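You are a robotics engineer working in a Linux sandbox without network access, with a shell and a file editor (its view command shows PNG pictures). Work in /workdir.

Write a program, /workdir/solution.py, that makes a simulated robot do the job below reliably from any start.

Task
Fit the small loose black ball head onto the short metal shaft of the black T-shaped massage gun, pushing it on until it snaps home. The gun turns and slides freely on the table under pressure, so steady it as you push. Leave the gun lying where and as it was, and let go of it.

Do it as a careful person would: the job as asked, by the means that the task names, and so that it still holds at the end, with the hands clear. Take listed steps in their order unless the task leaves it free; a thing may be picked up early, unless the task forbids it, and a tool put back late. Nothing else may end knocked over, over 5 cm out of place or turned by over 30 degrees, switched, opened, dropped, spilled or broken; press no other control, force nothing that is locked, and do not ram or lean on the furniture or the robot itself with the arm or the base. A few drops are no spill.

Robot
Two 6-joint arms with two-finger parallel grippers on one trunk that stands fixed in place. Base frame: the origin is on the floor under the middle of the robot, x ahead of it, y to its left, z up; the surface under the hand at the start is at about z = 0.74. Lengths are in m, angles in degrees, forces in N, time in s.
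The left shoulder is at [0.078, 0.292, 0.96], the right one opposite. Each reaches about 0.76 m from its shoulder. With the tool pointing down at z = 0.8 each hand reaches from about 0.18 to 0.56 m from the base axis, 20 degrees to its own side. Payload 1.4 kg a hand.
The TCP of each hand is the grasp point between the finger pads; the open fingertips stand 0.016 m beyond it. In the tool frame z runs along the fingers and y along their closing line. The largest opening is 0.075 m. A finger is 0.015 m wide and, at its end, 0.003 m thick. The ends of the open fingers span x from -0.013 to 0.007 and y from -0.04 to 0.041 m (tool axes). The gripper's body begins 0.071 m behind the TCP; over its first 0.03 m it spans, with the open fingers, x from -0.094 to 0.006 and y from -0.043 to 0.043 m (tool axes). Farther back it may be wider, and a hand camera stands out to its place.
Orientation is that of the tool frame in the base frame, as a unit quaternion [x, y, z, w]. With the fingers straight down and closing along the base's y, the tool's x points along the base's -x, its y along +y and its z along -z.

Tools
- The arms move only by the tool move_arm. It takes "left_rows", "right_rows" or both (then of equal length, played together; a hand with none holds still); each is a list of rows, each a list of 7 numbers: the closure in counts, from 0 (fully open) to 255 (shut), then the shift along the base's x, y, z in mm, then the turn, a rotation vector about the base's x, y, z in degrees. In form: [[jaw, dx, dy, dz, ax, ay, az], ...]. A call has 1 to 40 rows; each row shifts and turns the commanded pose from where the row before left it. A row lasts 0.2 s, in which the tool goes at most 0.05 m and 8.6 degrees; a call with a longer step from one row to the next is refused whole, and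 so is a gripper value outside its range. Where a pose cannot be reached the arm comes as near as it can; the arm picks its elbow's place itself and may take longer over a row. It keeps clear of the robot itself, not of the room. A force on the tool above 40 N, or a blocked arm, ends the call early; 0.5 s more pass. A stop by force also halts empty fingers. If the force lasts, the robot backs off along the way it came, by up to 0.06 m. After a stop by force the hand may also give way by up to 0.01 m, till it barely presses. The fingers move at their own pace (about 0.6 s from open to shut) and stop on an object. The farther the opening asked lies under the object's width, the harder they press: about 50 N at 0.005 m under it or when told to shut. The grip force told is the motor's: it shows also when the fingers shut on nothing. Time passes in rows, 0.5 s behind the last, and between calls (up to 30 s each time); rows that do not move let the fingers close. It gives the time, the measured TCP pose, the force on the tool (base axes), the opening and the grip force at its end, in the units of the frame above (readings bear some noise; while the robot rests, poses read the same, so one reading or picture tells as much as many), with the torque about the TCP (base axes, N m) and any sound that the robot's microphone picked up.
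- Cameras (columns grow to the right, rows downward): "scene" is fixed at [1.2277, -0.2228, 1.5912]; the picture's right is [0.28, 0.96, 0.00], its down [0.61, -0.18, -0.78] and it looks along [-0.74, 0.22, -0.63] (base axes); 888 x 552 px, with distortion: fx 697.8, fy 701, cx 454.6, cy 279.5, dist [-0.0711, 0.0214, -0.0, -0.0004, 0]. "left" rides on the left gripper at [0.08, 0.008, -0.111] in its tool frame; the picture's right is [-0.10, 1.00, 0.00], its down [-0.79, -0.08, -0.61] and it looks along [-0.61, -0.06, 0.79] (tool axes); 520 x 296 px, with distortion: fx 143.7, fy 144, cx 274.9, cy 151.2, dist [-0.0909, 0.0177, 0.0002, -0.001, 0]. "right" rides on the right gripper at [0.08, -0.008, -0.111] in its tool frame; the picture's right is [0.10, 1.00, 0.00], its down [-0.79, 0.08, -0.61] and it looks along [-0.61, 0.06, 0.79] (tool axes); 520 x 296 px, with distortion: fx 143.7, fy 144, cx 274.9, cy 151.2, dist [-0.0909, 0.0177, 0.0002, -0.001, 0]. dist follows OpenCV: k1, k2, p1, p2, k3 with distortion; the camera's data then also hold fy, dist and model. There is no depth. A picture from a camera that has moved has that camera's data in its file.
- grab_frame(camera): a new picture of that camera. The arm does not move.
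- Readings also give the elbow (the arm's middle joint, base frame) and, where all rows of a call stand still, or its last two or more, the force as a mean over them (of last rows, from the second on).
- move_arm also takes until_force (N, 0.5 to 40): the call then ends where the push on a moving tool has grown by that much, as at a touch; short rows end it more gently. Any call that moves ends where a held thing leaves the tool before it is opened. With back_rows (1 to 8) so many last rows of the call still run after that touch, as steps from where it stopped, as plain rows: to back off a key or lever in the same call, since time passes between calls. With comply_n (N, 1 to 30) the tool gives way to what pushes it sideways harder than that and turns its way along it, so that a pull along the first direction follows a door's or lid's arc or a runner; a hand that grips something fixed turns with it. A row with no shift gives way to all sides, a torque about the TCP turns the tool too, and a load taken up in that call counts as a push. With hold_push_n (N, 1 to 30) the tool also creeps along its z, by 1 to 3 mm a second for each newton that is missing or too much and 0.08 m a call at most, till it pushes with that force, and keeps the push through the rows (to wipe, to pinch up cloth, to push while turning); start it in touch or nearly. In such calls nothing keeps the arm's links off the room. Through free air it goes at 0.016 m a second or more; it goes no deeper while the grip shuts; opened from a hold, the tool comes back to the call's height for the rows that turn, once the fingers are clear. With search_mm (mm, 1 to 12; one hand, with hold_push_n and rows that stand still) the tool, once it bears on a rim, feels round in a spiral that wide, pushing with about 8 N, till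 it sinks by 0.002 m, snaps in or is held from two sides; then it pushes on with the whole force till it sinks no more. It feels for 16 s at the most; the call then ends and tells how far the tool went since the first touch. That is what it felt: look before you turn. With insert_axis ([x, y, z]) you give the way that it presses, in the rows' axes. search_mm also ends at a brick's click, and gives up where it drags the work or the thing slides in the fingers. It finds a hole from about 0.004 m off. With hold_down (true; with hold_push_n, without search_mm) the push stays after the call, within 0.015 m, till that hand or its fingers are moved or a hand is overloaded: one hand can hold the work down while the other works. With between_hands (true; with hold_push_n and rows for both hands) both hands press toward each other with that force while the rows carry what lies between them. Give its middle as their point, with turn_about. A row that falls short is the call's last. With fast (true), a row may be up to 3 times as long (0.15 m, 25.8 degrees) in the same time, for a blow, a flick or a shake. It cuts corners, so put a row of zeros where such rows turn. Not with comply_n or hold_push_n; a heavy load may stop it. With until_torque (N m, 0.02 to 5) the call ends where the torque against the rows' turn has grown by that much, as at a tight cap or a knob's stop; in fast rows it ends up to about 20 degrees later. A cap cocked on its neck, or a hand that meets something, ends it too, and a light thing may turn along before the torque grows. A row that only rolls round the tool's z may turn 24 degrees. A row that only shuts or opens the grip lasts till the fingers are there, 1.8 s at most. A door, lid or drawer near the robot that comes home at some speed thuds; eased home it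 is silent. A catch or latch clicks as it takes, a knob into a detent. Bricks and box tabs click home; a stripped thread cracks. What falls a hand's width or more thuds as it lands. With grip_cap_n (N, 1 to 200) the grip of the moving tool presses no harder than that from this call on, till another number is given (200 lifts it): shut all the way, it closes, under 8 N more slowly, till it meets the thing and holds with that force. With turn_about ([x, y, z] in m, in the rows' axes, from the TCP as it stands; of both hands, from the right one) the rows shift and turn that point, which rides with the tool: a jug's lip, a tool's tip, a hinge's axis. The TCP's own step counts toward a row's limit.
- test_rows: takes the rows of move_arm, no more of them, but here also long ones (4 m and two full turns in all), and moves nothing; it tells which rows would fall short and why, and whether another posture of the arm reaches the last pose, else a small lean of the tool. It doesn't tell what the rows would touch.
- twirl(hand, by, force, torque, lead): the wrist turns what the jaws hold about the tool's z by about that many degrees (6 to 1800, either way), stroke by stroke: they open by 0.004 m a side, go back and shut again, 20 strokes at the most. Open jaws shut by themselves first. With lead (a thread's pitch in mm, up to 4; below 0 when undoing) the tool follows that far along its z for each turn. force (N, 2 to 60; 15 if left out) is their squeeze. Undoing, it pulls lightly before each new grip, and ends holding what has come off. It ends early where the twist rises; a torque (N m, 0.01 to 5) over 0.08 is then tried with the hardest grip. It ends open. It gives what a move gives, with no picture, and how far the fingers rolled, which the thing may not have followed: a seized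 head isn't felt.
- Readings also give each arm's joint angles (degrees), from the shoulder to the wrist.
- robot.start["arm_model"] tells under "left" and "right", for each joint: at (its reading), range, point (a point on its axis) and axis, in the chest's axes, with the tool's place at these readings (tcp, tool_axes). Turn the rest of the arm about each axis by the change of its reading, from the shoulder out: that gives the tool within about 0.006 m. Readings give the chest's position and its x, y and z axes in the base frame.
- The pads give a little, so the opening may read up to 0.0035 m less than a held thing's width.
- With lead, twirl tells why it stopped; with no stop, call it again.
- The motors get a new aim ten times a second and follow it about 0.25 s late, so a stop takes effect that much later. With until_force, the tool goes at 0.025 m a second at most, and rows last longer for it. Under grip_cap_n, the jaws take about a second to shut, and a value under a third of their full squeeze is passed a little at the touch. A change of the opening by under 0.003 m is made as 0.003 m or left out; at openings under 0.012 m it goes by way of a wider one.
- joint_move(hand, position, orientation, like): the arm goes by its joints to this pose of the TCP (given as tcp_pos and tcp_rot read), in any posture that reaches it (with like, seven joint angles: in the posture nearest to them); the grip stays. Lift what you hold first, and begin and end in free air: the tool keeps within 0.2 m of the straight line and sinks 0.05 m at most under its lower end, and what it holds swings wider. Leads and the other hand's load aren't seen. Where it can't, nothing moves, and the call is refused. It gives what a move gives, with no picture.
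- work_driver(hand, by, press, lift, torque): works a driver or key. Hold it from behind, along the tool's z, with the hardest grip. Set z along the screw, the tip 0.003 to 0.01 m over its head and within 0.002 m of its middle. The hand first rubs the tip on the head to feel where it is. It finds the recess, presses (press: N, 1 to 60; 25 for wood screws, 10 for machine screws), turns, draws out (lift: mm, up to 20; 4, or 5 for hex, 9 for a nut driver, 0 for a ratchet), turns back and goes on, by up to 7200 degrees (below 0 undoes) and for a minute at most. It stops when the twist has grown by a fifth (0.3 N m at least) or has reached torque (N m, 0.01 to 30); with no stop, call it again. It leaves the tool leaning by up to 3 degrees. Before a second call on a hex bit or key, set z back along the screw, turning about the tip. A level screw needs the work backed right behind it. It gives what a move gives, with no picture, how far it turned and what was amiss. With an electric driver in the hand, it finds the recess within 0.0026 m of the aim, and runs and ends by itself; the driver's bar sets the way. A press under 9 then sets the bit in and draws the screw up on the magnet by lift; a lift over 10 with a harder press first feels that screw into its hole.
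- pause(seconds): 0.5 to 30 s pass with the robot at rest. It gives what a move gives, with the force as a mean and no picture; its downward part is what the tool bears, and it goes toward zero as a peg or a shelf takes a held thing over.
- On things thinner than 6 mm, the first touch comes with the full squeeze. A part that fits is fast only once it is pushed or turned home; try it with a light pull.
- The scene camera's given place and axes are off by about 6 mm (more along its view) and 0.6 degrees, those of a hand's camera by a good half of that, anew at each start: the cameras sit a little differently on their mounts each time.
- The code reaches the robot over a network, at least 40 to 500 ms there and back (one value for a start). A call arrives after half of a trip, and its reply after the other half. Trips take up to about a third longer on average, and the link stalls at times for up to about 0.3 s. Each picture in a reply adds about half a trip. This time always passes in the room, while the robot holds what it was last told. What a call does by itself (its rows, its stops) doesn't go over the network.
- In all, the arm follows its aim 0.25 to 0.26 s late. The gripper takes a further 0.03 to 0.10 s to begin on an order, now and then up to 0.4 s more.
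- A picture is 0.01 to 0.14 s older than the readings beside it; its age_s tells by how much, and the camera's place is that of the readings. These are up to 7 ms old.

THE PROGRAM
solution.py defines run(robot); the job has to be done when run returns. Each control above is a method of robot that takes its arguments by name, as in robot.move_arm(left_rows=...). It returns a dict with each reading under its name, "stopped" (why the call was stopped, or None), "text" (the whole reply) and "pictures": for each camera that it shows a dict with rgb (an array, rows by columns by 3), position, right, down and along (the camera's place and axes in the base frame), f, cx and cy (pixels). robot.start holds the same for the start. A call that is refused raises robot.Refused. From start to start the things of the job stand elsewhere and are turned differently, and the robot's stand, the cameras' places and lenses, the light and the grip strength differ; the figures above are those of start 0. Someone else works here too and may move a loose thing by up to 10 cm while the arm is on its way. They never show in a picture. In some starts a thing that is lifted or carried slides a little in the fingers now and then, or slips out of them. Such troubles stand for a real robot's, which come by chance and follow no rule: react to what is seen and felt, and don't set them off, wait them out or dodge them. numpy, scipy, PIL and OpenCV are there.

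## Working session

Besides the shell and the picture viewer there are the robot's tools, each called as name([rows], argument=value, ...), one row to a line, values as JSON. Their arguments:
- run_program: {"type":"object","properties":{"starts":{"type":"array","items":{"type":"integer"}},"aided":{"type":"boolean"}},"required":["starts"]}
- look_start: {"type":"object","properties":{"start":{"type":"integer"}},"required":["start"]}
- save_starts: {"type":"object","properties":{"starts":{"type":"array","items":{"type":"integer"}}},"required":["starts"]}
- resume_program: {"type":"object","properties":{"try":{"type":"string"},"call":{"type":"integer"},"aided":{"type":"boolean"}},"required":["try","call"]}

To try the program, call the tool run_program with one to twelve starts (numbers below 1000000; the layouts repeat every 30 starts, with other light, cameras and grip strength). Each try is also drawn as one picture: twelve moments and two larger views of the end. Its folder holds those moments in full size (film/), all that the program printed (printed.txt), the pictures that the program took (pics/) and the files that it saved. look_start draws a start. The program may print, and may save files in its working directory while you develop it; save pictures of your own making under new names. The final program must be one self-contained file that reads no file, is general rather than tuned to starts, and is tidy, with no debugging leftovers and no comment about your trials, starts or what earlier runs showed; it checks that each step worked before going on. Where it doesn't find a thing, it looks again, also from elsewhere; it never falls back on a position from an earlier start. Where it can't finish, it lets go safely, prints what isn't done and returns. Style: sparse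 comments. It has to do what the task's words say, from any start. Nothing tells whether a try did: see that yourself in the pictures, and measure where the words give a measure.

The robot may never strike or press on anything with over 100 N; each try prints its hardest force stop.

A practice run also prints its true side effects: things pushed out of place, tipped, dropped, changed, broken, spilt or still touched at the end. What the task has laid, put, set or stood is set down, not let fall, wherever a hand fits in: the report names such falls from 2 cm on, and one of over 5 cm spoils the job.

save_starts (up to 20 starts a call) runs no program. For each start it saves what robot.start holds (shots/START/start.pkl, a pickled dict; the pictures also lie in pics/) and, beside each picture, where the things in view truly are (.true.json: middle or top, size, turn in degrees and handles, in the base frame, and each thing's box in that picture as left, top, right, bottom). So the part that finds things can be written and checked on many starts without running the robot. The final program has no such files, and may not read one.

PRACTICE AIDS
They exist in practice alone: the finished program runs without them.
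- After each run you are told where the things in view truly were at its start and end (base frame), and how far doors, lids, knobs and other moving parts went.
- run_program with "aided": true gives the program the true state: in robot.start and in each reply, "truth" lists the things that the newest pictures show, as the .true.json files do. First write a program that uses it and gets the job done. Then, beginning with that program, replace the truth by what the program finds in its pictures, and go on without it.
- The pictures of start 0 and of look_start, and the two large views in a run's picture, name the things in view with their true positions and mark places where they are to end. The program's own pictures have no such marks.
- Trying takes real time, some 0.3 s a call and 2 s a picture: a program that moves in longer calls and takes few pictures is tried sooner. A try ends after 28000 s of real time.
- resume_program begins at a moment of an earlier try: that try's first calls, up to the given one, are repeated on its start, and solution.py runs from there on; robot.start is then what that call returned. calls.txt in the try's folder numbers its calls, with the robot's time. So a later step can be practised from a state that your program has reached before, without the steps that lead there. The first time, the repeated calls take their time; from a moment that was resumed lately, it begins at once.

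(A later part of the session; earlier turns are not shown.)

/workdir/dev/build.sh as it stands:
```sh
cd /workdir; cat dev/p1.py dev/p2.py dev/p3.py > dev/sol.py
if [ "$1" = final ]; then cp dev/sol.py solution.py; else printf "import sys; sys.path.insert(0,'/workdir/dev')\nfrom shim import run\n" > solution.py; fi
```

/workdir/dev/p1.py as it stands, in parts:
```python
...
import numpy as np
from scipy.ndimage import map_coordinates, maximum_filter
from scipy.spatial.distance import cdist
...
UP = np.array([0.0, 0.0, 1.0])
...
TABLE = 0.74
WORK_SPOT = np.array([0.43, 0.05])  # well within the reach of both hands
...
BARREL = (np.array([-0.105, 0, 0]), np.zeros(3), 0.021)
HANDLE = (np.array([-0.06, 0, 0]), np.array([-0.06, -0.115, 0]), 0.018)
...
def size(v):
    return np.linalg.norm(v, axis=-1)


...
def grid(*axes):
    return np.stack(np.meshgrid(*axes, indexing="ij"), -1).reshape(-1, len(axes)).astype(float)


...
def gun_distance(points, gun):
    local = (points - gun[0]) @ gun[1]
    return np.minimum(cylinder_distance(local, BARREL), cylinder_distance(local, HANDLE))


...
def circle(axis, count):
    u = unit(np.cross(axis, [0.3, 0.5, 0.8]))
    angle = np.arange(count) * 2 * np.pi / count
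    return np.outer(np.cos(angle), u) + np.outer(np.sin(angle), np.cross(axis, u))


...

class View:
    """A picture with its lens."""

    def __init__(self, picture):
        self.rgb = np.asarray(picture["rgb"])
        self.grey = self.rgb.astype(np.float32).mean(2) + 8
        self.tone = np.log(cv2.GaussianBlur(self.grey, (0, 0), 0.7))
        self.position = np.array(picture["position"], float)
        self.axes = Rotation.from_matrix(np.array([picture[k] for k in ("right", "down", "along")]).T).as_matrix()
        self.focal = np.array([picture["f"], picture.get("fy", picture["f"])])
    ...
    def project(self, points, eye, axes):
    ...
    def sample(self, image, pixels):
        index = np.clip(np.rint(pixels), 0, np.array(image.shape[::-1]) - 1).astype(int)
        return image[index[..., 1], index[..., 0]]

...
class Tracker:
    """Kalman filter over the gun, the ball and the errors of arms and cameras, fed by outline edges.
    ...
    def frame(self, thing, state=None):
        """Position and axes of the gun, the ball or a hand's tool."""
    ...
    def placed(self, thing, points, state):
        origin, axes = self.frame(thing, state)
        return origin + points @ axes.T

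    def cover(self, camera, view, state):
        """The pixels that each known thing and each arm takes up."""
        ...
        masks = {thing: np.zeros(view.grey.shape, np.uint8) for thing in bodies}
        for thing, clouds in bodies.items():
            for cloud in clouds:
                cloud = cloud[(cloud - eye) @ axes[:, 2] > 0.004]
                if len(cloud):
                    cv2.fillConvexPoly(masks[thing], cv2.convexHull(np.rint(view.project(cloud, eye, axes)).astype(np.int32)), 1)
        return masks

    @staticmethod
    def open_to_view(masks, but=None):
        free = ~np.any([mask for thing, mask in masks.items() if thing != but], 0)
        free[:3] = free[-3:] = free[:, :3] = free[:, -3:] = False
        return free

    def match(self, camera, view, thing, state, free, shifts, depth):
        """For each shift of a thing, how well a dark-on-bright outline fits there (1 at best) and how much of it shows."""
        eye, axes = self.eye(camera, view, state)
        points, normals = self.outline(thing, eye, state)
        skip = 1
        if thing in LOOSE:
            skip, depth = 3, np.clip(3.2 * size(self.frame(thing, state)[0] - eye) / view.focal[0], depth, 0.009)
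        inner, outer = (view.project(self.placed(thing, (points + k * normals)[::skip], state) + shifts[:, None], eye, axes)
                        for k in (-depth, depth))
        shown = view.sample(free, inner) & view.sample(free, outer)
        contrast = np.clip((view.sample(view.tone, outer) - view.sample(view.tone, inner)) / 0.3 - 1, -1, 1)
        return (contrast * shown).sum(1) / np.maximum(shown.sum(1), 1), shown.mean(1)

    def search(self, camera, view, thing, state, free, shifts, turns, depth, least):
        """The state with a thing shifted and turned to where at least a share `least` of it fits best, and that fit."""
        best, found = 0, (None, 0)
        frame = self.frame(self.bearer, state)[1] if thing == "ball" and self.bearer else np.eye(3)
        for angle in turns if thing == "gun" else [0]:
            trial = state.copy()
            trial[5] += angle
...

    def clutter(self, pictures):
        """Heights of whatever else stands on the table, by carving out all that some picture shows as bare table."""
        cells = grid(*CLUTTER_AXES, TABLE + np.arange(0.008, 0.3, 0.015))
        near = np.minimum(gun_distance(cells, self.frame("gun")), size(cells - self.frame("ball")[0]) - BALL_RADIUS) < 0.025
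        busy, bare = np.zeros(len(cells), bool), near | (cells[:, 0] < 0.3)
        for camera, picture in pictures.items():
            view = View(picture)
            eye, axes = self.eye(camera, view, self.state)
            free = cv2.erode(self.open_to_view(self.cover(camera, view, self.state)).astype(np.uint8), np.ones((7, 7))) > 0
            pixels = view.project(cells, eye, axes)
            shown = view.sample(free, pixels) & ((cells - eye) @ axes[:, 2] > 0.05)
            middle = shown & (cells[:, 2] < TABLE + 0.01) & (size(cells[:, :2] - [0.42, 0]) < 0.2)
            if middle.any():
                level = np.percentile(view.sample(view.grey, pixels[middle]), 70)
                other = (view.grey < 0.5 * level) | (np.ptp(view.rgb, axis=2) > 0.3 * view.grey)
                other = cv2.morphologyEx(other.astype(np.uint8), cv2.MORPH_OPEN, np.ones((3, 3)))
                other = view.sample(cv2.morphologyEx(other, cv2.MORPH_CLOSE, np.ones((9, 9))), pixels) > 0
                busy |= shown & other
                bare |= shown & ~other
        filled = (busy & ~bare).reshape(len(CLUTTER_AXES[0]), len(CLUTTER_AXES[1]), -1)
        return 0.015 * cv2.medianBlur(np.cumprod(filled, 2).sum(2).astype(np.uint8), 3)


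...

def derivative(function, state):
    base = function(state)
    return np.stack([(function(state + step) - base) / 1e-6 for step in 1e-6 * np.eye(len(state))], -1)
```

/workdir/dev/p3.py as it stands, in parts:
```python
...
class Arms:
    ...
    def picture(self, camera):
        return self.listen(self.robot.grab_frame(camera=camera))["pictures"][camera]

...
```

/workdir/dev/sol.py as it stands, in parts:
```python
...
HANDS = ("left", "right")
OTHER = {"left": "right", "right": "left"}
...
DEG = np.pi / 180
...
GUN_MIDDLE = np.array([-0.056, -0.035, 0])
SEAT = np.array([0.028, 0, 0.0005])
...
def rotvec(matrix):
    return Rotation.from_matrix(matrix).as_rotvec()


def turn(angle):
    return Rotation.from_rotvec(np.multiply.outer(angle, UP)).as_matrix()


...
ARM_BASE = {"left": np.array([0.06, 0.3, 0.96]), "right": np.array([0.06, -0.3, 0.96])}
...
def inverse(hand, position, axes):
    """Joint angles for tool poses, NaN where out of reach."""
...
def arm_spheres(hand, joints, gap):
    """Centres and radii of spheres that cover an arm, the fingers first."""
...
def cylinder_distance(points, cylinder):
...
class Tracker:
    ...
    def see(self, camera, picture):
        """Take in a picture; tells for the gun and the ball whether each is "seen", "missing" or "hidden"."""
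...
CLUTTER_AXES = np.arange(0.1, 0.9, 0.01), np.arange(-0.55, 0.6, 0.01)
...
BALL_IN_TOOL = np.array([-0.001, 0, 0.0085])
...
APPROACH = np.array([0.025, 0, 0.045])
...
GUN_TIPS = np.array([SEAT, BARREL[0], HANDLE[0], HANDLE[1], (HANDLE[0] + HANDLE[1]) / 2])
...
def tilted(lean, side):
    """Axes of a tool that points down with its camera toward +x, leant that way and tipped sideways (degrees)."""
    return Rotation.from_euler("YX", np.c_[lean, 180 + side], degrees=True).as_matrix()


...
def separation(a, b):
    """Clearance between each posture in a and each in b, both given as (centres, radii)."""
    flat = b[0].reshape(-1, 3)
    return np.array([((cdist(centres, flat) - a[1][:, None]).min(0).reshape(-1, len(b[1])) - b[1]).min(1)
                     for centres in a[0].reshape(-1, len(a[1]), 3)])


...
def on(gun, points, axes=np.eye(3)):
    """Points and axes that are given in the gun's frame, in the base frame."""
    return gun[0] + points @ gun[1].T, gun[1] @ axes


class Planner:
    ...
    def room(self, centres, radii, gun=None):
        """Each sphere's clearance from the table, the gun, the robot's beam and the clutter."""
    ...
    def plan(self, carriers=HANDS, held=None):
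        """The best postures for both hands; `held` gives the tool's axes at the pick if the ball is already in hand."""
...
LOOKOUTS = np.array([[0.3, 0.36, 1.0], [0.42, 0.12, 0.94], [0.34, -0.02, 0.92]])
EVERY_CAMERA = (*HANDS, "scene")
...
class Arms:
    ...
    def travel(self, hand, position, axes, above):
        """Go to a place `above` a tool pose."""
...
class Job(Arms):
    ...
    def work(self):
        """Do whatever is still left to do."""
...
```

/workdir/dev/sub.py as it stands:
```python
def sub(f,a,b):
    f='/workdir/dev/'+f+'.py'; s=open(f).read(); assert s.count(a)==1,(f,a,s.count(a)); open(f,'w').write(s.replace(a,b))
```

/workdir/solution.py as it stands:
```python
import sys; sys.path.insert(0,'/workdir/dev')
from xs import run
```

```bash
cd /workdir/dev; python - <<'E'
s=open('p1.py').read()
i=s.index('    def clutter(self, pictures):'); j=s.index('def derivative(')
s=s[:i]+'''
def derivative(function, state):
    base = function(state)
    return np.stack([(function(state + step) - base) / 1e-6 for step in 1e-6 * np.eye(len(state))], -1)


class Clutter:
    """Whatever else may stand on the table: all the space through which no picture has shown something plain and bright."""

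    CORNER, CELL, SHAPE = np.array([0.1, -0.55, TABLE + 0.008]), 0.01, (75, 115, 36)

    def __init__(self, tracker):
        self.tracker = tracker
        self.cells = self.CORNER + self.CELL * grid(*map(np.arange, self.SHAPE))
        self.solid = self.cells[:, 0] > 0.32
        self.distances = None

    def carve(self, camera, picture):
        tracker, view = self.tracker, View(picture)
        eye, axes = tracker.eye(camera, view, tracker.state)
        pixels, table = view.project(self.cells, eye, axes), self.cells[:, 2] < TABLE + 0.01
        free = cv2.erode(tracker.open_to_view(tracker.cover(camera, view, tracker.state)).astype(np.uint8), disc(4)) > 0
        shown = view.sample(free, pixels) & ((self.cells - eye) @ axes[:, 2] > 0.05)
        middle = shown & table & (size(self.cells[:, :2] - WORK_SPOT) < 0.2)
        if middle.any():
            calm = cv2.medianBlur(view.rgb, 7)
            grey = calm.mean(2) + 8
            dark = grey < 0.5 * np.percentile(view.sample(grey, pixels[middle]), 70)
            other = dark | (np.ptp(calm, axis=2) > 0.3 * grey) | (cv2.dilate(grey, disc(2)) > 1.13 * cv2.erode(grey, disc(2)))
            other = cv2.morphologyEx((other & free).astype(np.uint8), cv2.MORPH_CLOSE, disc(int(np.sqrt(view.focal[0]))))
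            self.solid &= ~shown | (view.sample(other, pixels) > 0)
        if "gun" in tracker.known:
            self.solid &= gun_distance(self.cells, tracker.frame("gun")) > 0.03
        if "ball" in tracker.known:
            self.solid &= size(self.cells - tracker.frame("ball")[0]) > 0.045
        standing = np.cumprod(self.solid.reshape(self.SHAPE), 2)
        self.distances = self.CELL * distance_transform_edt(~binary_opening(standing, np.ones((2, 2, 1))))

    def distance(self, points):
        index = np.rint((points - self.CORNER) / self.CELL).astype(int)
        inside = np.clip(index, 0, np.array(self.SHAPE) - 1)
        return np.hypot(self.distances[tuple(np.moveaxis(inside, -1, 0))], self.CELL * size(index - inside))
'''
s=s.replace('from scipy.ndimage import map_coordinates, maximum_filter','from scipy.ndimage import binary_opening, distance_transform_edt, map_coordinates')
s=s.replace('''class View:
''','''def disc(radius):
    return cv2.getStructuringElement(cv2.MORPH_ELLIPSE, (2 * radius + 1, 2 * radius + 1))


class View:
''')
open('p1.py','w').write(s)
E
cat > t20.py <<'E'
"""t20.py WHICH RUNGLOB : clutter maps from the survey pictures WHICH (indices; the first three are the start's)"""
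import sys,pickle,glob,os,time,numpy as np
os.environ['OMP_NUM_THREADS']='1'
exec(open('/workdir/dev/p1.py').read())
np.set_printoptions(precision=0,suppress=True,linewidth=250)
W=[set(map(int,w)) for w in sys.argv[1].split(',')]; ims=[]
for d in [d for p in sys.argv[2:] for d in sorted(glob.glob(f'/workdir/runs/{p}'))]:
    st,EV=pickle.load(open(d+'/events.pkl','rb')); k=Tracker(st); C=[Clutter(k) for w in W]; i=0; t0=0
    for name,a,T,n,g in EV:
        if name=='follow' and n==0: continue
        getattr(k,name)(*a)
        if name=='see':
            for c,w in zip(C,W):
                if i in w: t0=time.time(); c.carve(*a); t0=time.time()-t0
            i+=1
    b=np.array(T['ball head']['centre']); out=[]; row=[]
    ring=circle(UP,16); P={n:np.vstack([[*(b[:2]+o),z]+r*ring for z in np.linspace(.75,top,8)]) for n,o,r,top in(('cup',[.188,-.157],.044,.837),('flask',[.188,-.255],.038,1.005))}
    for c in C:
        H=(c.distances==0).sum(2); work=b+grid(np.arange(-.08,.09,.01),np.arange(-.12,.26,.01),[0.0])
        out.append(' '.join(f'{n}{c.distance(p).max()*1000:3.0f}' for n,p in P.items())+f' work{(c.distance(work)<.015).sum():3d}')
        im=cv2.applyColorMap(np.clip(H*8,0,255).astype(np.uint8),cv2.COLORMAP_JET); im[H==0]=255; im=cv2.resize(im,None,fx=3,fy=3,interpolation=cv2.INTER_NEAREST)
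        for p in [*P['cup'][:16],*P['flask'][:16],b,*(k.placed('gun',np.vstack([np.linspace(*q[:2],8) for q in(BARREL,HANDLE)]),k.state))]:
            u=((p-c.CORNER)/c.CELL+.5)*3; cv2.circle(im,(int(u[1]),int(u[0])),1,(0,0,0),-1)
        im[0]=im[:,0]=0; row.append(im[45:])
    ims.append(np.hstack(row)); print(os.path.basename(d),' | '.join(out),f'{t0:.2f}s')
cv2.imwrite('/workdir/dev/v.png',np.vstack(ims))
E
cd ..; python dev/t20.py 012,012345,01234579,0123456789 '045_start[05]*' '045_start1[57]'
```

```text
045_start0 cup  0 flask 45 work  0 | cup 10 flask 63 work  0 | cup 10 flask 63 work  0 | cup 10 flask 63 work  0 0.20s
045_start52 cup 22 flask 10 work  0 | cup 22 flask 10 work  0 | cup 22 flask 14 work  0 | cup 22 flask 14 work  0 0.19s
045_start58 cup 14 flask108 work  0 | cup 20 flask112 work  0 | cup 20 flask112 work  0 | cup 20 flask112 work  0 0.15s
045_start59 cup 10 flask 10 work  0 | cup 10 flask 14 work  0 | cup 10 flask 14 work  0 | cup 10 flask 30 work  0 0.14s
045_start15 cup  0 flask 10 work  0 | cup  0 flask 14 work  0 | cup  0 flask 87 work  0 | cup  0 flask 87 work  0 0.14s
045_start17 cup 10 flask 17 work  0 | cup 14 flask 20 work  0 | cup 14 flask 20 work  0 | cup 14 flask 46 work  0 0.15s
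```

View /workdir/dev/v.png

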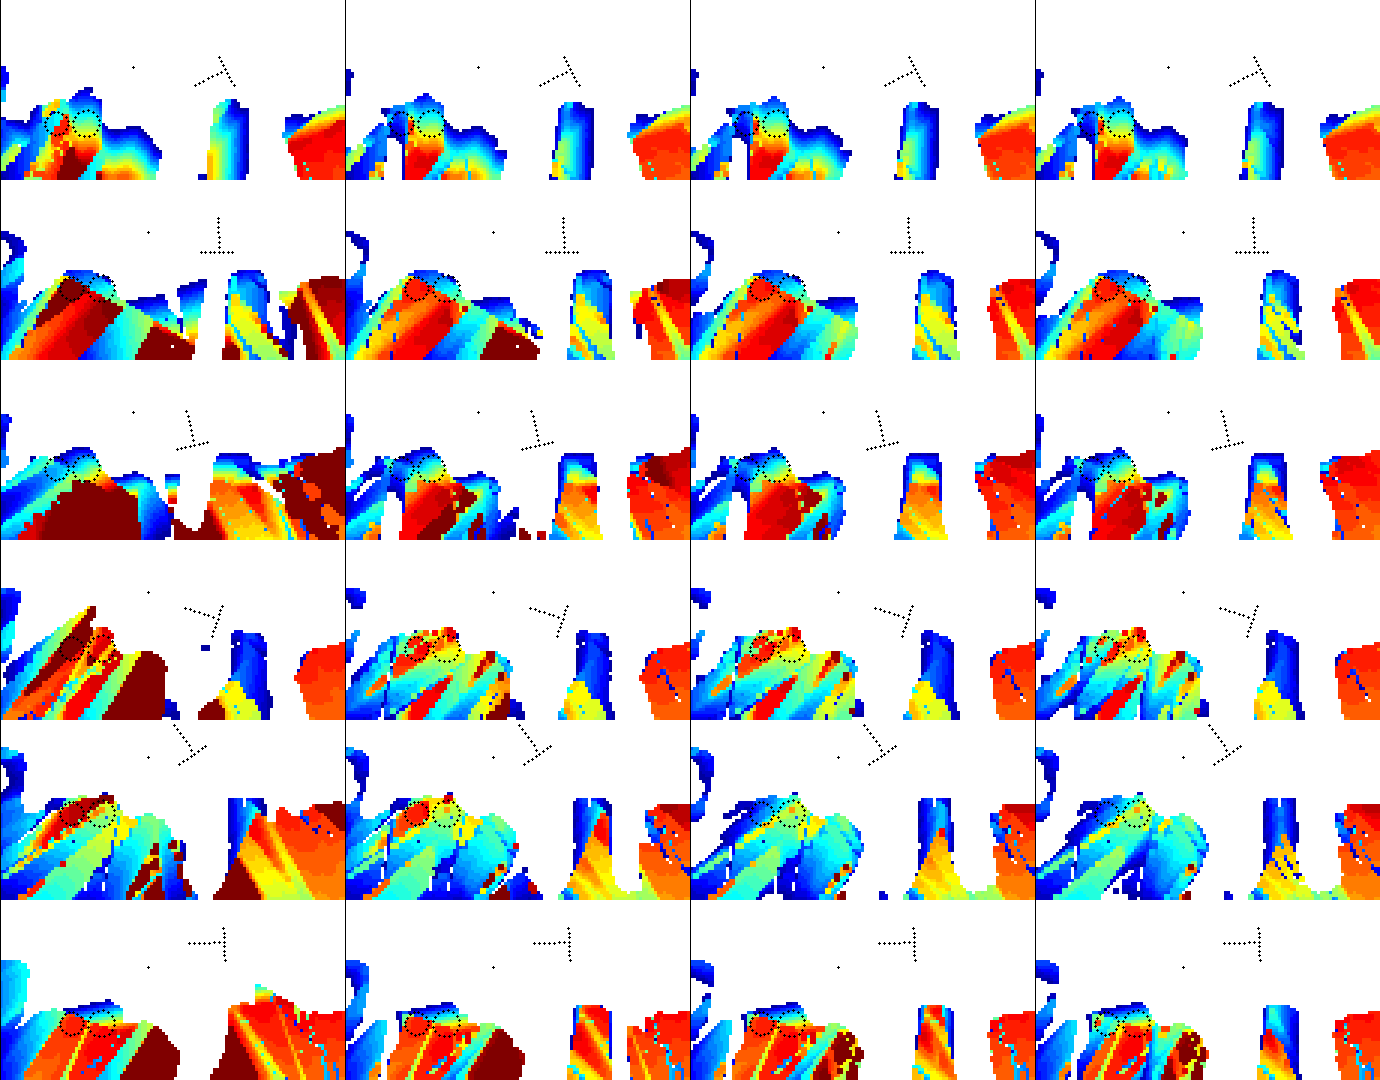

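```bash
cd /workdir; cat > dev/t21.py <<'E'
"""t21.py RUN.. : views that carve the flask's core"""
import sys,pickle,glob,os,time,numpy as np
src=open('/workdir/dev/p1.py').read().replace("            self.solid &= ~shown","            self.dbg=other,shown&~(view.sample(other,pixels)>0),pixels\n            self.solid &= ~shown"); exec(src)
ims=[]
for d in [d for p in sys.argv[1:] for d in sorted(glob.glob(f'/workdir/runs/{p}'))]:
    st,EV=pickle.load(open(d+'/events.pkl','rb')); k=Tracker(st); c=Clutter(k); i=0; b=np.array([t for t in st['truth'] if t['name']=='ball head'][0]['centre']); o=[]
    core=(size(c.cells[:,:2]-b[:2]-[.188,-.255])<.022)&(c.cells[:,2]<.98)
    for name,a,T,n,g in EV:
        if name=='follow' and n==0: continue
        getattr(k,name)(*a)
        if name=='see':
            c.carve(*a); bad=(c.dbg[1]&core).sum()/core.sum(); o.append(int(100*bad))
            if bad>.03:
                u=c.dbg[2][core].mean(0); im=a[1]['rgb'].copy(); m=im.copy(); m[c.dbg[0]>0,2]=255
                for p in c.dbg[2][core&c.dbg[1]][::3]: cv2.circle(m,(int(p[0]),int(p[1])),0,(255,0,0))
                r=130 if a[0]=='scene' else 65
                ims.append(np.vstack([cv2.resize(cv2.getRectSubPix(x,(2*r,2*r),tuple(u)),(260,260)) for x in(im,m)]))
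            i+=1
    print(os.path.basename(d),o)
ims=ims[:12]; ims+=[ims[0]*0]*(-len(ims)%6) if ims else []
if ims: cv2.imwrite('/workdir/dev/v.png',np.vstack([np.hstack(ims[i:i+6]) for i in range(0,len(ims),6)])[...,::-1])
E
python dev/t21.py '045*'
```

```text
045_start0 [0, 0, 2, 0, 0, 41, 0, 0, 0, 0]
045_start10 [0, 0, 0, 0, 0, 0, 0, 0, 0, 34]
045_start15 [0, 0, 0, 0, 0, 0, 0, 0, 0, 38]
045_start17 [0, 0, 0, 0, 0, 0, 8, 0, 0, 0]
045_start18 [0, 0, 0, 0, 0, 0, 0, 0, 0, 0]
045_start2 [0, 0, 0, 0, 0, 0, 1, 19, 0, 15]
045_start26 [0, 0, 0, 1, 0, 40, 0, 0, 0, 34]
045_start3 [0, 26, 0, 0, 29, 49, 0, 0, 0, 33]
045_start52 [0, 0, 0, 0, 0, 0, 0, 0, 0, 0]
045_start58 [0, 19, 0, 3, 0, 33, 0, 0, 0, 0]
045_start59 [0, 0, 0, 0, 0, 0, 6, 0, 0, 0]
045_start7 [0, 0, 0, 0, 0, 0, 0, 0, 0, 30]
```

View /workdir/dev/v.png

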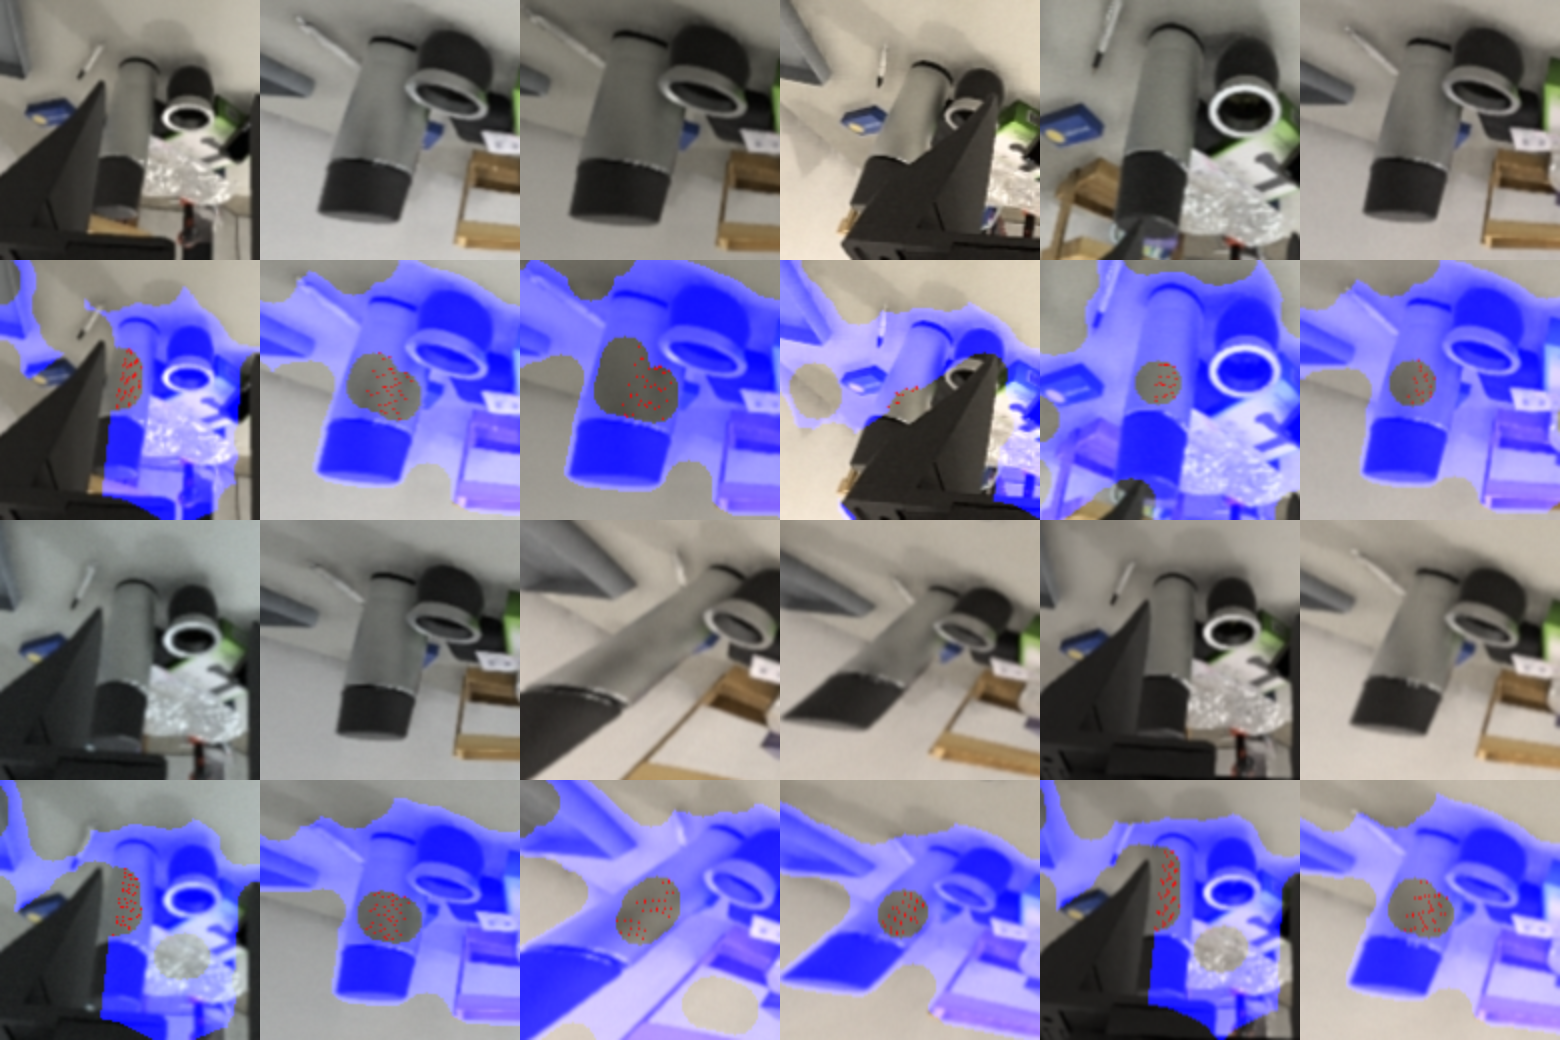

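```bash
cd /workdir/dev; python - <<'E'
s=open('p1.py').read()
i=s.index('    def carve(self, camera, picture):'); j=s.index('        if "gun" in tracker.known:')
s=s[:i]+'''    @staticmethod
    def plain(view, masks):
        """The wide, smooth, bright and colourless stretches of a picture."""
        calm = cv2.medianBlur(view.rgb, 7)
        grey = calm.mean(2) + 8
        plain = (grey > 0.4 * np.percentile(grey, 75)) & (np.ptp(calm, axis=2) < 0.3 * grey)
        plain &= cv2.dilate(grey, disc(2)) < 1.13 * cv2.erode(grey, disc(2))
        loose = cv2.dilate(masks["gun"] | masks["ball"], disc(5)) > 0
        plain = (plain | loose) & ~(masks["left"] | masks["right"]).astype(bool)
        patches = cv2.connectedComponents(cv2.morphologyEx(plain.astype(np.uint8), cv2.MORPH_OPEN, disc(len(grey) // 30)))[1]
        return (patches > 0) & (np.bincount(patches.ravel())[patches] > 0.025 * patches.size) & ~loose

    def carve(self, camera, picture):
        tracker, view = self.tracker, View(picture)
        eye, axes = tracker.eye(camera, view, tracker.state)
        plain = np.pad(self.plain(view, tracker.cover(camera, view, tracker.state))[1:-1, 1:-1], 1)
        self.solid &= ~view.sample(plain, view.project(self.cells, eye, axes)) | ((self.cells - eye) @ axes[:, 2] < 0.05)
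'''+s[j:]
open('p1.py','w').write(s)
t=open('t21.py').read()
t=t.replace('''.replace("            self.solid &= ~shown","            self.dbg=other,shown&~(view.sample(other,pixels)>0),pixels\\n            self.solid &= ~shown")''','''.replace("        self.solid &= ~view","        px=view.project(self.cells, eye, axes); self.dbg=~plain,view.sample(plain,px),px\\n        self.solid &= ~view")''')
open('t21.py','w').write(t)
E
cd ..; python dev/t21.py '045*' & python dev/t20.py 012,012345,01234579,0123456789 '045*' > /tmp/a.txt; wait; cat /tmp/a.txt;  python dev/t20.py 012,012345,01234579,0123456789 '045_start[05]*' '045_start1[57]' >/dev/null
```

```text
045_start0 [0, 0, 0, 0, 0, 0, 0, 0, 0, 0]
045_start10 [0, 0, 0, 0, 0, 0, 0, 0, 0, 0]
045_start15 [0, 0, 0, 0, 0, 0, 0, 0, 0, 0]
045_start17 [0, 0, 0, 0, 0, 0, 0, 0, 0, 0]
045_start18 [0, 0, 0, 0, 0, 0, 0, 0, 0, 0]
045_start2 [0, 0, 0, 0, 0, 0, 0, 0, 0, 0]
045_start26 [0, 0, 0, 3, 0, 0, 0, 0, 0, 0]
045_start3 [0, 0, 0, 0, 0, 0, 0, 0, 0, 0]
045_start52 [0, 0, 0, 0, 0, 0, 0, 0, 0, 0]
045_start58 [23, 0, 0, 22, 0, 0, 0, 0, 0, 0]
045_start59 [0, 0, 0, 0, 0, 0, 0, 0, 0, 0]
045_start7 [0, 0, 0, 0, 0, 0, 0, 0, 0, 0]
045_start0 cup  0 flask 10 work  0 | cup 10 flask 10 work  0 | cup 10 flask 10 work  0 | cup 10 flask 10 work  0 0.18s
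045_start10 cup 10 flask 10 work  0 | cup 10 flask 14 work  0 | cup 10 flask 14 work  0 | cup 10 flask 14 work  0 0.40s
045_start15 cup  0 flask 10 work  0 | cup  0 flask 14 work  0 | cup  0 flask 14 work  0 | cup  0 flask 14 work  0 0.18s
045_start17 cup 14 flask 20 work  0 | cup 20 flask 24 work  0 | cup 20 flask 24 work  0 | cup 20 flask 24 work  0 0.15s
045_start18 cup 14 flask 14 work  0 | cup 14 flask 14 work  0 | cup 14 flask 14 work  0 | cup 14 flask 14 work  0 0.14s
045_start2 cup  0 flask 10 work  0 | cup  0 flask 14 work  0 | cup 10 flask 17 work  0 | cup 10 flask 17 work  0 0.12s
045_start26 cup 28 flask 14 work  0 | cup 28 flask 32 work  0 | cup 28 flask 32 work  0 | cup 28 flask 32 work  0 0.17s
045_start3 cup 22 flask 10 work  0 | cup 22 flask 20 work  0 | cup 22 flask 20 work  0 | cup 22 flask 20 work  0 0.47s
045_start52 cup 22 flask 20 work  0 | cup 22 flask 20 work  0 | cup 22 flask 20 work  0 | cup 22 flask 20 work  0 0.13s
045_start58 cup 14 flask 54 work  0 | cup 20 flask 61 work  0 | cup 20 flask 61 work  0 | cup 20 flask 61 work  0 0.13s
045_start59 cup 10 flask 10 work  0 | cup 10 flask 10 work  0 | cup 10 flask 14 work  0 | cup 10 flask 14 work  0 0.16s
045_start7 cup 10 flask 10 work  3 | cup 10 flask 10 work  0 | cup 10 flask 14 work  0 | cup 10 flask 14 work  0 0.13s
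```

View /workdir/dev/v.png

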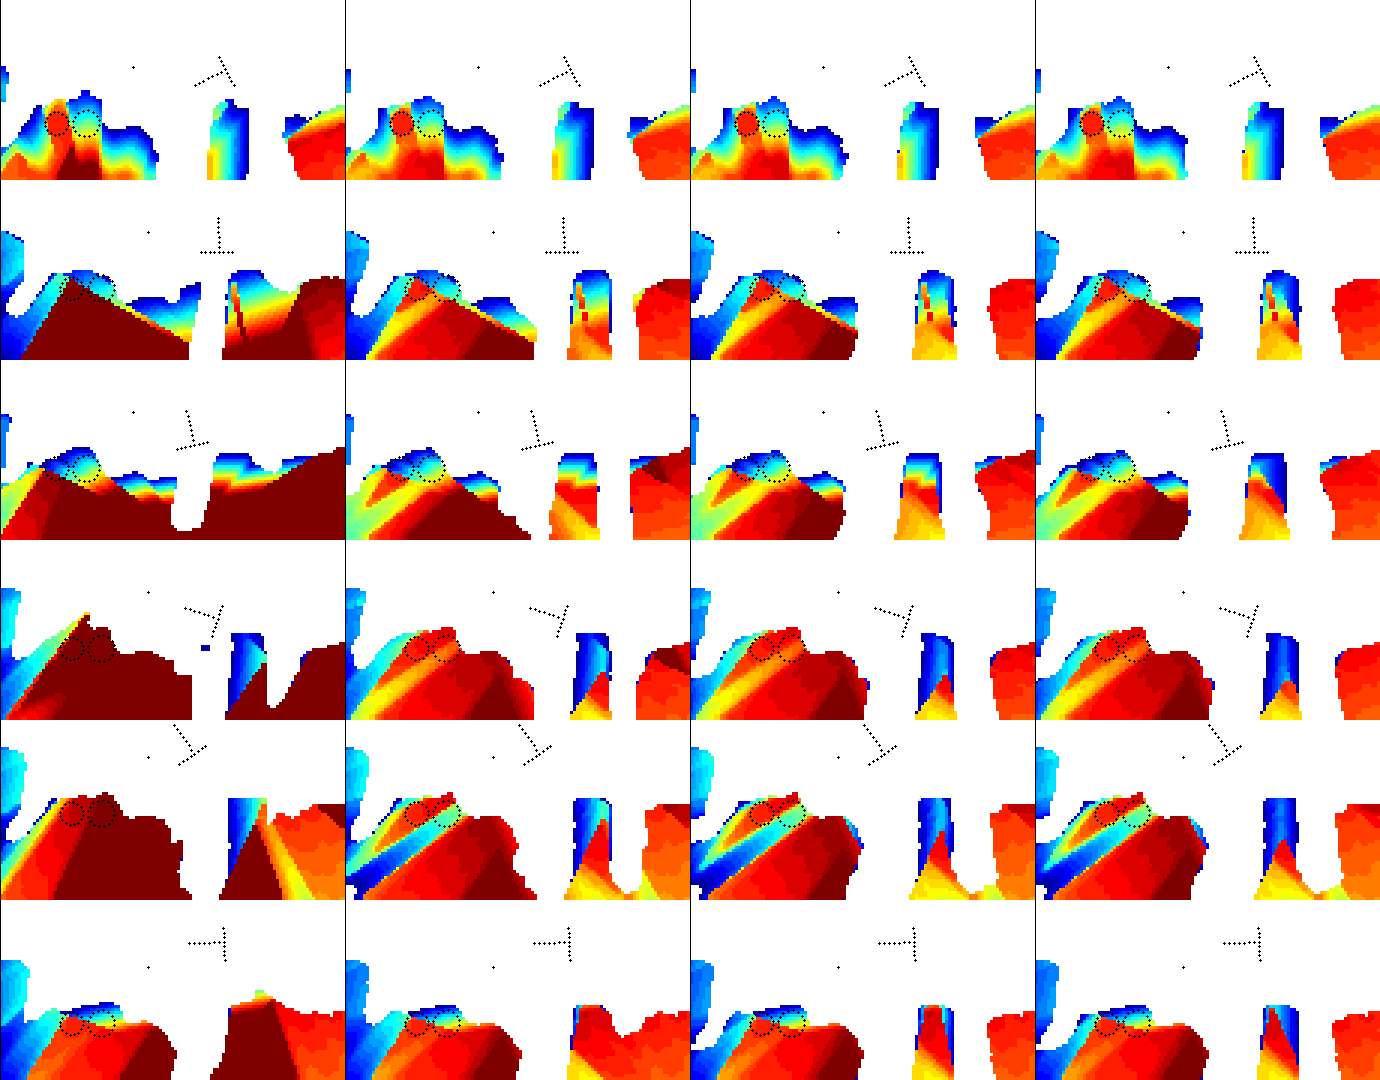

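```bash
cd /workdir/dev; cat > /tmp/e.py <<'E'
from sub import sub
sub('p1','''        standing = np.cumprod(self.solid.reshape(self.SHAPE), 2)
''','''        solid = self.solid.reshape(self.SHAPE)
        standing = np.logical_or.accumulate(solid[..., ::-1], 2)[..., ::-1] & solid[..., :1]
''')
E
PYTHONPATH=. python /tmp/e.py; cd ..; python dev/t20.py 012,012345,01234579 '045*' > /tmp/a.txt &  python dev/t20.py 012,012345,01234579,0123456789 '045_start[05]*' '045_start1[57]' >/dev/null; wait; cat /tmp/a.txt;  python dev/t20.py 012,012345,01234579,0123456789 '045_start5*' '045_start17' >/dev/null
```

```text
045_start0 cup  0 flask 10 work  0 | cup 10 flask 10 work  0 | cup 10 flask 10 work  0 0.50s
045_start10 cup 10 flask  0 work  0 | cup 10 flask 14 work  0 | cup 10 flask 14 work  0 0.13s
045_start15 cup  0 flask  0 work  0 | cup  0 flask 10 work  0 | cup  0 flask 14 work  0 0.43s
045_start17 cup  0 flask  0 work  0 | cup 14 flask 17 work  0 | cup 14 flask 17 work  0 0.47s
045_start18 cup 10 flask 14 work  0 | cup 14 flask 14 work  0 | cup 14 flask 14 work  0 0.48s
045_start2 cup  0 flask  0 work  0 | cup  0 flask 14 work  0 | cup 10 flask 17 work  0 0.14s
045_start26 cup 22 flask  0 work  0 | cup 22 flask 14 work  0 | cup 22 flask 14 work  0 0.16s
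045_start3 cup 17 flask  0 work  0 | cup 17 flask 10 work  0 | cup 17 flask 14 work  0 0.14s
045_start52 cup 14 flask  0 work  0 | cup 20 flask 10 work  0 | cup 20 flask 14 work  0 0.13s
045_start58 cup 14 flask 10 work  0 | cup 20 flask 14 work  0 | cup 20 flask 14 work  0 0.14s
045_start59 cup 10 flask  0 work  0 | cup 10 flask 10 work  0 | cup 10 flask 14 work  0 0.12s
045_start7 cup  0 flask  0 work  5 | cup  0 flask 10 work  0 | cup  0 flask 14 work  0 0.12s
```

View /workdir/dev/v.png

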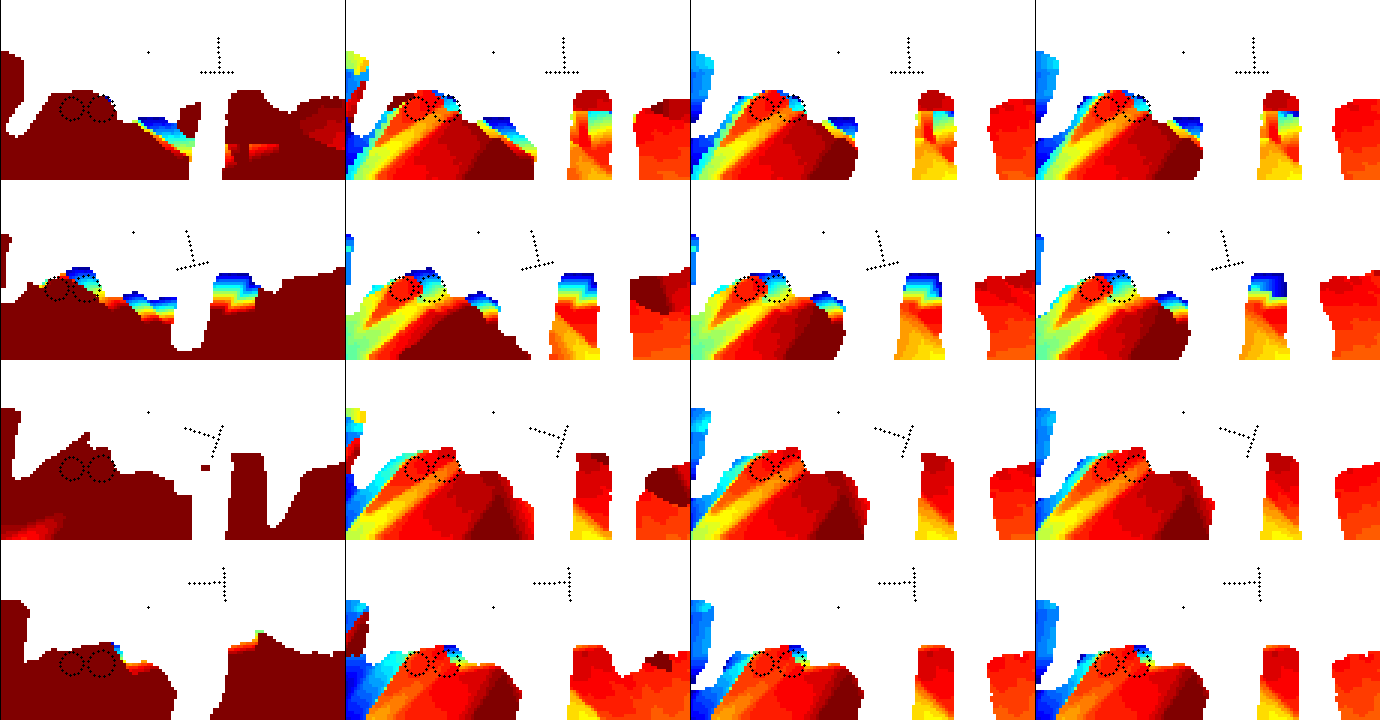

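```bash
cd /workdir/dev; cat > /tmp/e.py <<'E'
from sub import sub
sub('p1','''        standing = np.logical_or.accumulate(solid[..., ::-1], 2)[..., ::-1] & solid[..., :1]
''','''        tops = np.cumsum(solid - 0.5, 2).argmax(2)
        standing = (np.arange(self.SHAPE[2]) <= tops[..., None]) & solid[..., :1]
''')
sub('p2','''def crowding(clearances):
    """The cost of being near other things; it stays finite, as their extent is only roughly known."""
    return np.clip(0.5 - clearances[:, 2:].min(1) / 0.02, 0, 2.5)


''','')
sub('p2','''    def __init__(self, tracker, clutter):
        self.tracker = tracker
        self.care = 1  # the weight of clearances against other costs
        self.clutter = maximum_filter(clutter, footprint=size(grid(range(-4, 5), range(-4, 5))).reshape(9, 9) < 4.3)
''','''    def __init__(self, tracker):
        self.tracker, self.clutter = tracker, Clutter(tracker)
        self.care = 1  # the weight of clearances against other costs

    def crowding(self, centres, radii):
        """The cost of being near other things; it stays finite, as their extent is only roughly known."""
        return 50 * np.maximum(2 - self.clutter.distance(centres) / radii, 0) ** 2 @ radii
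''')
sub('p2','''from the table, the gun, the robot's beam and the clutter."""''','''from the table, the gun and the robot's beam."""''')
sub('p2','''        cell = [np.clip(np.searchsorted(axis, centres[..., i]), 0, len(axis) - 1) for i, axis in enumerate(CLUTTER_AXES)]
        heights = self.clutter[cell[0], cell[1]]
        return table, gun, beam, np.where(heights > 0, table - heights, 1)
''','''        return table, gun, beam
''')
sub('p2','table, gun, beam, clutter = self.room(centres, radii, gun)','table, gun, beam = self.room(centres, radii, gun)')
sub('p2','cost += crowding(clutter)','cost += self.crowding(centres, radii)')
sub('p2','(self.room(on(gun, GUN_TIPS)[0], 0.02)[3] < 0).sum()','(self.clutter.distance(on(gun, GUN_TIPS)[0]) < 0.03).sum()')
sub('p2','cost += self.care * crowding(self.room(centres[:, 1], radii, gun)[3])','cost += self.care * self.crowding(centres[:, 1], radii)')
sub('p2','''        return cost[0] < np.inf and separation(''','''        return cost[0] < 4 * self.care and separation(''')
sub('p2','''            table, gun, beam, clutter = (values.min(1) for values in self.room(centres, radii))
''','''            table, gun, beam = (values.min(1) for values in self.room(centres, radii))
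''')
sub('p2','''            lack = [np.max(min(enough, *values[[0, -1]]) - values) for values, enough in
                    ((table, 0.04), (gun, 0.025), (beam, 0.03), (arm, 0.045), (clutter, 0.025))]
            cost = length + 20 * sum(lack[:4]) + 5 * lack[4]
''','''            lack = [np.max(min(enough, *values[[0, -1]]) - values) for values, enough in
                    ((table, 0.04), (gun, 0.025), (beam, 0.03), (arm, 0.045), (-self.crowding(centres, radii) / 50, 0))]
            cost = length + 20 * sum(lack)
''')
sub('p2','''        _, gun, beam, clutter = (values.min(1) for values in self.room(*spheres))
''','''        _, gun, beam = (values.min(1) for values in self.room(*spheres))
''')
sub('p2','np.clip(1 - clutter / 0.03, 0, 2))[1:]','0.5 * self.crowding(*spheres))[1:]')
sub('p3','''        self.planner = Planner(self.tracker, self.tracker.clutter(pictures))
''','''        self.planner = Planner(self.tracker)
        for camera in EVERY_CAMERA:
            self.planner.clutter.carve(camera, pictures[camera])
''')
sub('p3','''LOOKOUTS = np.array([[0.3, 0.36, 1.0], [0.42, 0.12, 0.94], [0.34, -0.02, 0.92]])''','''LOOKOUTS = np.array([[0.36, 0.3, 1.03], [0.36, 0.06, 1.03], [0.34, 0.14, 0.9]])''')
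sub('p3','''            with suppress(Trouble):
                self.travel(hand, lookout * [1, np.sign(ARM_BASE[hand][1]), 1], turn(np.pi) @ tilted(0, 0)[0], 0)
            if self.look''','''            self.go_to_lookout(hand, lookout)
            if self.look''')
sub('p3','''    def locate(self, thing):''','''    def go_to_lookout(self, hand, lookout):
        with suppress(Trouble):
            self.travel(hand, lookout * [1, np.sign(ARM_BASE[hand][1]), 1], turn(np.pi) @ tilted(20, 0)[0], 0)

    def survey(self):
        """Look from both sides at what stands around the work."""
        for hand in HANDS:
            self.go_to_lookout(hand, LOOKOUTS[0])
        for camera in EVERY_CAMERA:
            picture = self.picture(camera)
            self.tracker.see(camera, picture)
            self.planner.clutter.carve(camera, picture)

    def locate(self, thing):''')
sub('p3','''    for _ in range(5):
        try:
            return job.work()''','''    job.survey()
    for _ in range(5):
        try:
            return job.work()''')
E
PYTHONPATH=. python /tmp/e.py; cd ..; bash dev/build.sh; cat > dev/t22.py <<'E'
"""t22.py RUNGLOB : plans from the survey pictures, and true clearances from cup and flask"""
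import sys,pickle,glob,os,time,numpy as np
os.environ['OMP_NUM_THREADS']='1'
sys.path.insert(0,'/workdir/dev')
from sol import *
np.set_printoptions(precision=0,suppress=True,linewidth=250)
def desc(R):
    hd=(np.degrees(np.arctan2(-R[0,1],R[1,1]))+180)%360
    return f'{hd:.0f}/{np.degrees(np.arcsin(-R[2,0])):.0f}/{np.degrees(np.arcsin(R[2,1])):.0f}'
for d in [d for p in sys.argv[1:] for d in sorted(glob.glob(f'/workdir/runs/{p}'))]:
    st,EV=pickle.load(open(d+'/events.pkl','rb')); k=Tracker(st); P=Planner(k); i=0
    for name,a,T,n,g in EV:
        if name=='follow' and n==0: continue
        getattr(k,name)(*a)
        if name=='see':
            P.clutter.carve(*a); i+=1
            if i==6: break
    b=np.array(T['ball head']['centre']); cy=[(np.r_[b[:2]+o,.74],np.r_[b[:2]+o,top],r) for o,r,top in(([.188,-.157],.044,.837),([.188,-.255],.038,1.005))]
    t0=time.time(); p=P.plan(); t0=time.time()-t0; h=p['carrier']; G=p['place'] or k.frame('gun'); o=[]
    for hand,(pos,ax) in((h,(b-p['pick']@BALL_IN_TOOL,p['pick'])),(h,on(G,SEAT-p['fit']@BALL_IN_TOOL+APPROACH,p['fit'])),(OTHER[h],on(k.frame('gun'),*p['hold']))):
        c,r=arm_spheres(hand,inverse(hand,pos,ax),.05); o.append(f"{min((cylinder_distance(c,q)-r).min() for q in cy)*1000:.0f}({P.crowding(c,r):.1f})")
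    print(os.path.basename(d),f"{p['cost']:.2f} {h} hold {p['hold'][0][:2]*1000} {desc(p['hold'][1])} fit {desc(p['fit'])} pick {desc(p['pick'])} {np.r_[(G[0]+G[1]@GUN_MIDDLE-k.state[:3])[:2]*1000,rotvec(G[1]@k.frame('gun')[1].T)[2]/DEG].round().astype(int)} {t0:.1f}s",*o)
E
python dev/t20.py 012345 '045*' > /tmp/a.txt & python dev/t22.py '045*'; wait; cat /tmp/a.txt
```

```text
045_start0 2.10 right hold [-61. -42.] 90/-0/8 fit 174/-25/0 pick 310/-25/0 [ -69 -118  140] 3.5s 166(0.0) 390(0.0) 290(0.0)
045_start10 2.32 left hold [-96.  -1.] 184/30/7 fit 186/-30/0 pick 230/-30/0 [ 0  0 60] 2.2s 142(0.0) 481(0.0) 358(0.0)
045_start15 1.36 right hold [-61. -43.] 89/-10/8 fit 165/-25/7 pick 107/-25/7 [0 0 0] 2.0s 68(0.5) 87(0.2) 272(0.0)
045_start17 2.02 right hold [-96.   1.] 177/25/-7 fit 192/-30/0 pick 100/-30/0 [  0   0 -80] 3.9s 46(0.0) 163(0.0) 400(0.0)
045_start18 2.58 left hold [-62. -38.] 100/40/12 fit 146/-15/-8 pick 242/-15/-8 [0 0 0] 3.4s 161(0.0) 322(0.0) 175(0.0)
045_start2 2.37 left hold [-62. -74.] 260/40/-12 fit 173/10/-8 pick 139/10/-8 [0 0 0] 2.4s 123(0.0) 369(0.0) 249(0.0)
045_start26 1.95 left hold [-60. -61.] 90/-30/0 fit 159/25/-7 pick 137/25/-7 [0 0 0] 3.3s 147(0.0) 312(0.0) 146(0.0)
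045_start3 1.12 right hold [-97.  -0.] 180/40/0 fit 192/-20/0 pick 100/-20/0 [0 0 0] 0.2s 68(0.0) 45(0.0) 257(0.0)
045_start52 1.34 right hold [-96.  -1.] 3/-25/-7 fit 200/-30/7 pick 106/-30/7 [0 0 0] 0.2s 50(0.0) 127(0.0) 361(0.0)
045_start58 2.03 right hold [-96.  -0.] 180/35/0 fit 180/-25/0 pick 100/-25/0 [-67 -32   0] 1.1s 55(0.0) 79(0.0) 318(0.2)
045_start59 3.38 right hold [-97.  -0.] 180/45/0 fit 184/-15/8 pick 108/-15/8 [-72 -89 -60] 5.0s 88(0.0) 51(0.3) 322(0.0)
045_start7 1.30 right hold [-61. -42.] 90/-0/8 fit 174/-25/0 pick 320/-25/0 [ 69 -80   0] 1.5s 166(0.0) 323(0.0) 297(0.0)
045_start0 cup 10 flask 10 work  0 0.39s
045_start10 cup 10 flask 14 work  0 0.38s
045_start15 cup  0 flask 14 work  0 0.21s
045_start17 cup 20 flask 17 work  0 0.54s
045_start18 cup 14 flask 14 work  0 0.56s
045_start2 cup  0 flask 14 work  0 0.23s
045_start26 cup 22 flask 14 work  0 0.21s
045_start3 cup 22 flask 10 work  0 0.24s
045_start52 cup 22 flask 10 work  0 0.22s
045_start58 cup 20 flask 14 work  0 0.49s
045_start59 cup 10 flask 10 work  0 0.30s
045_start7 cup 10 flask 10 work  0 0.52s
```

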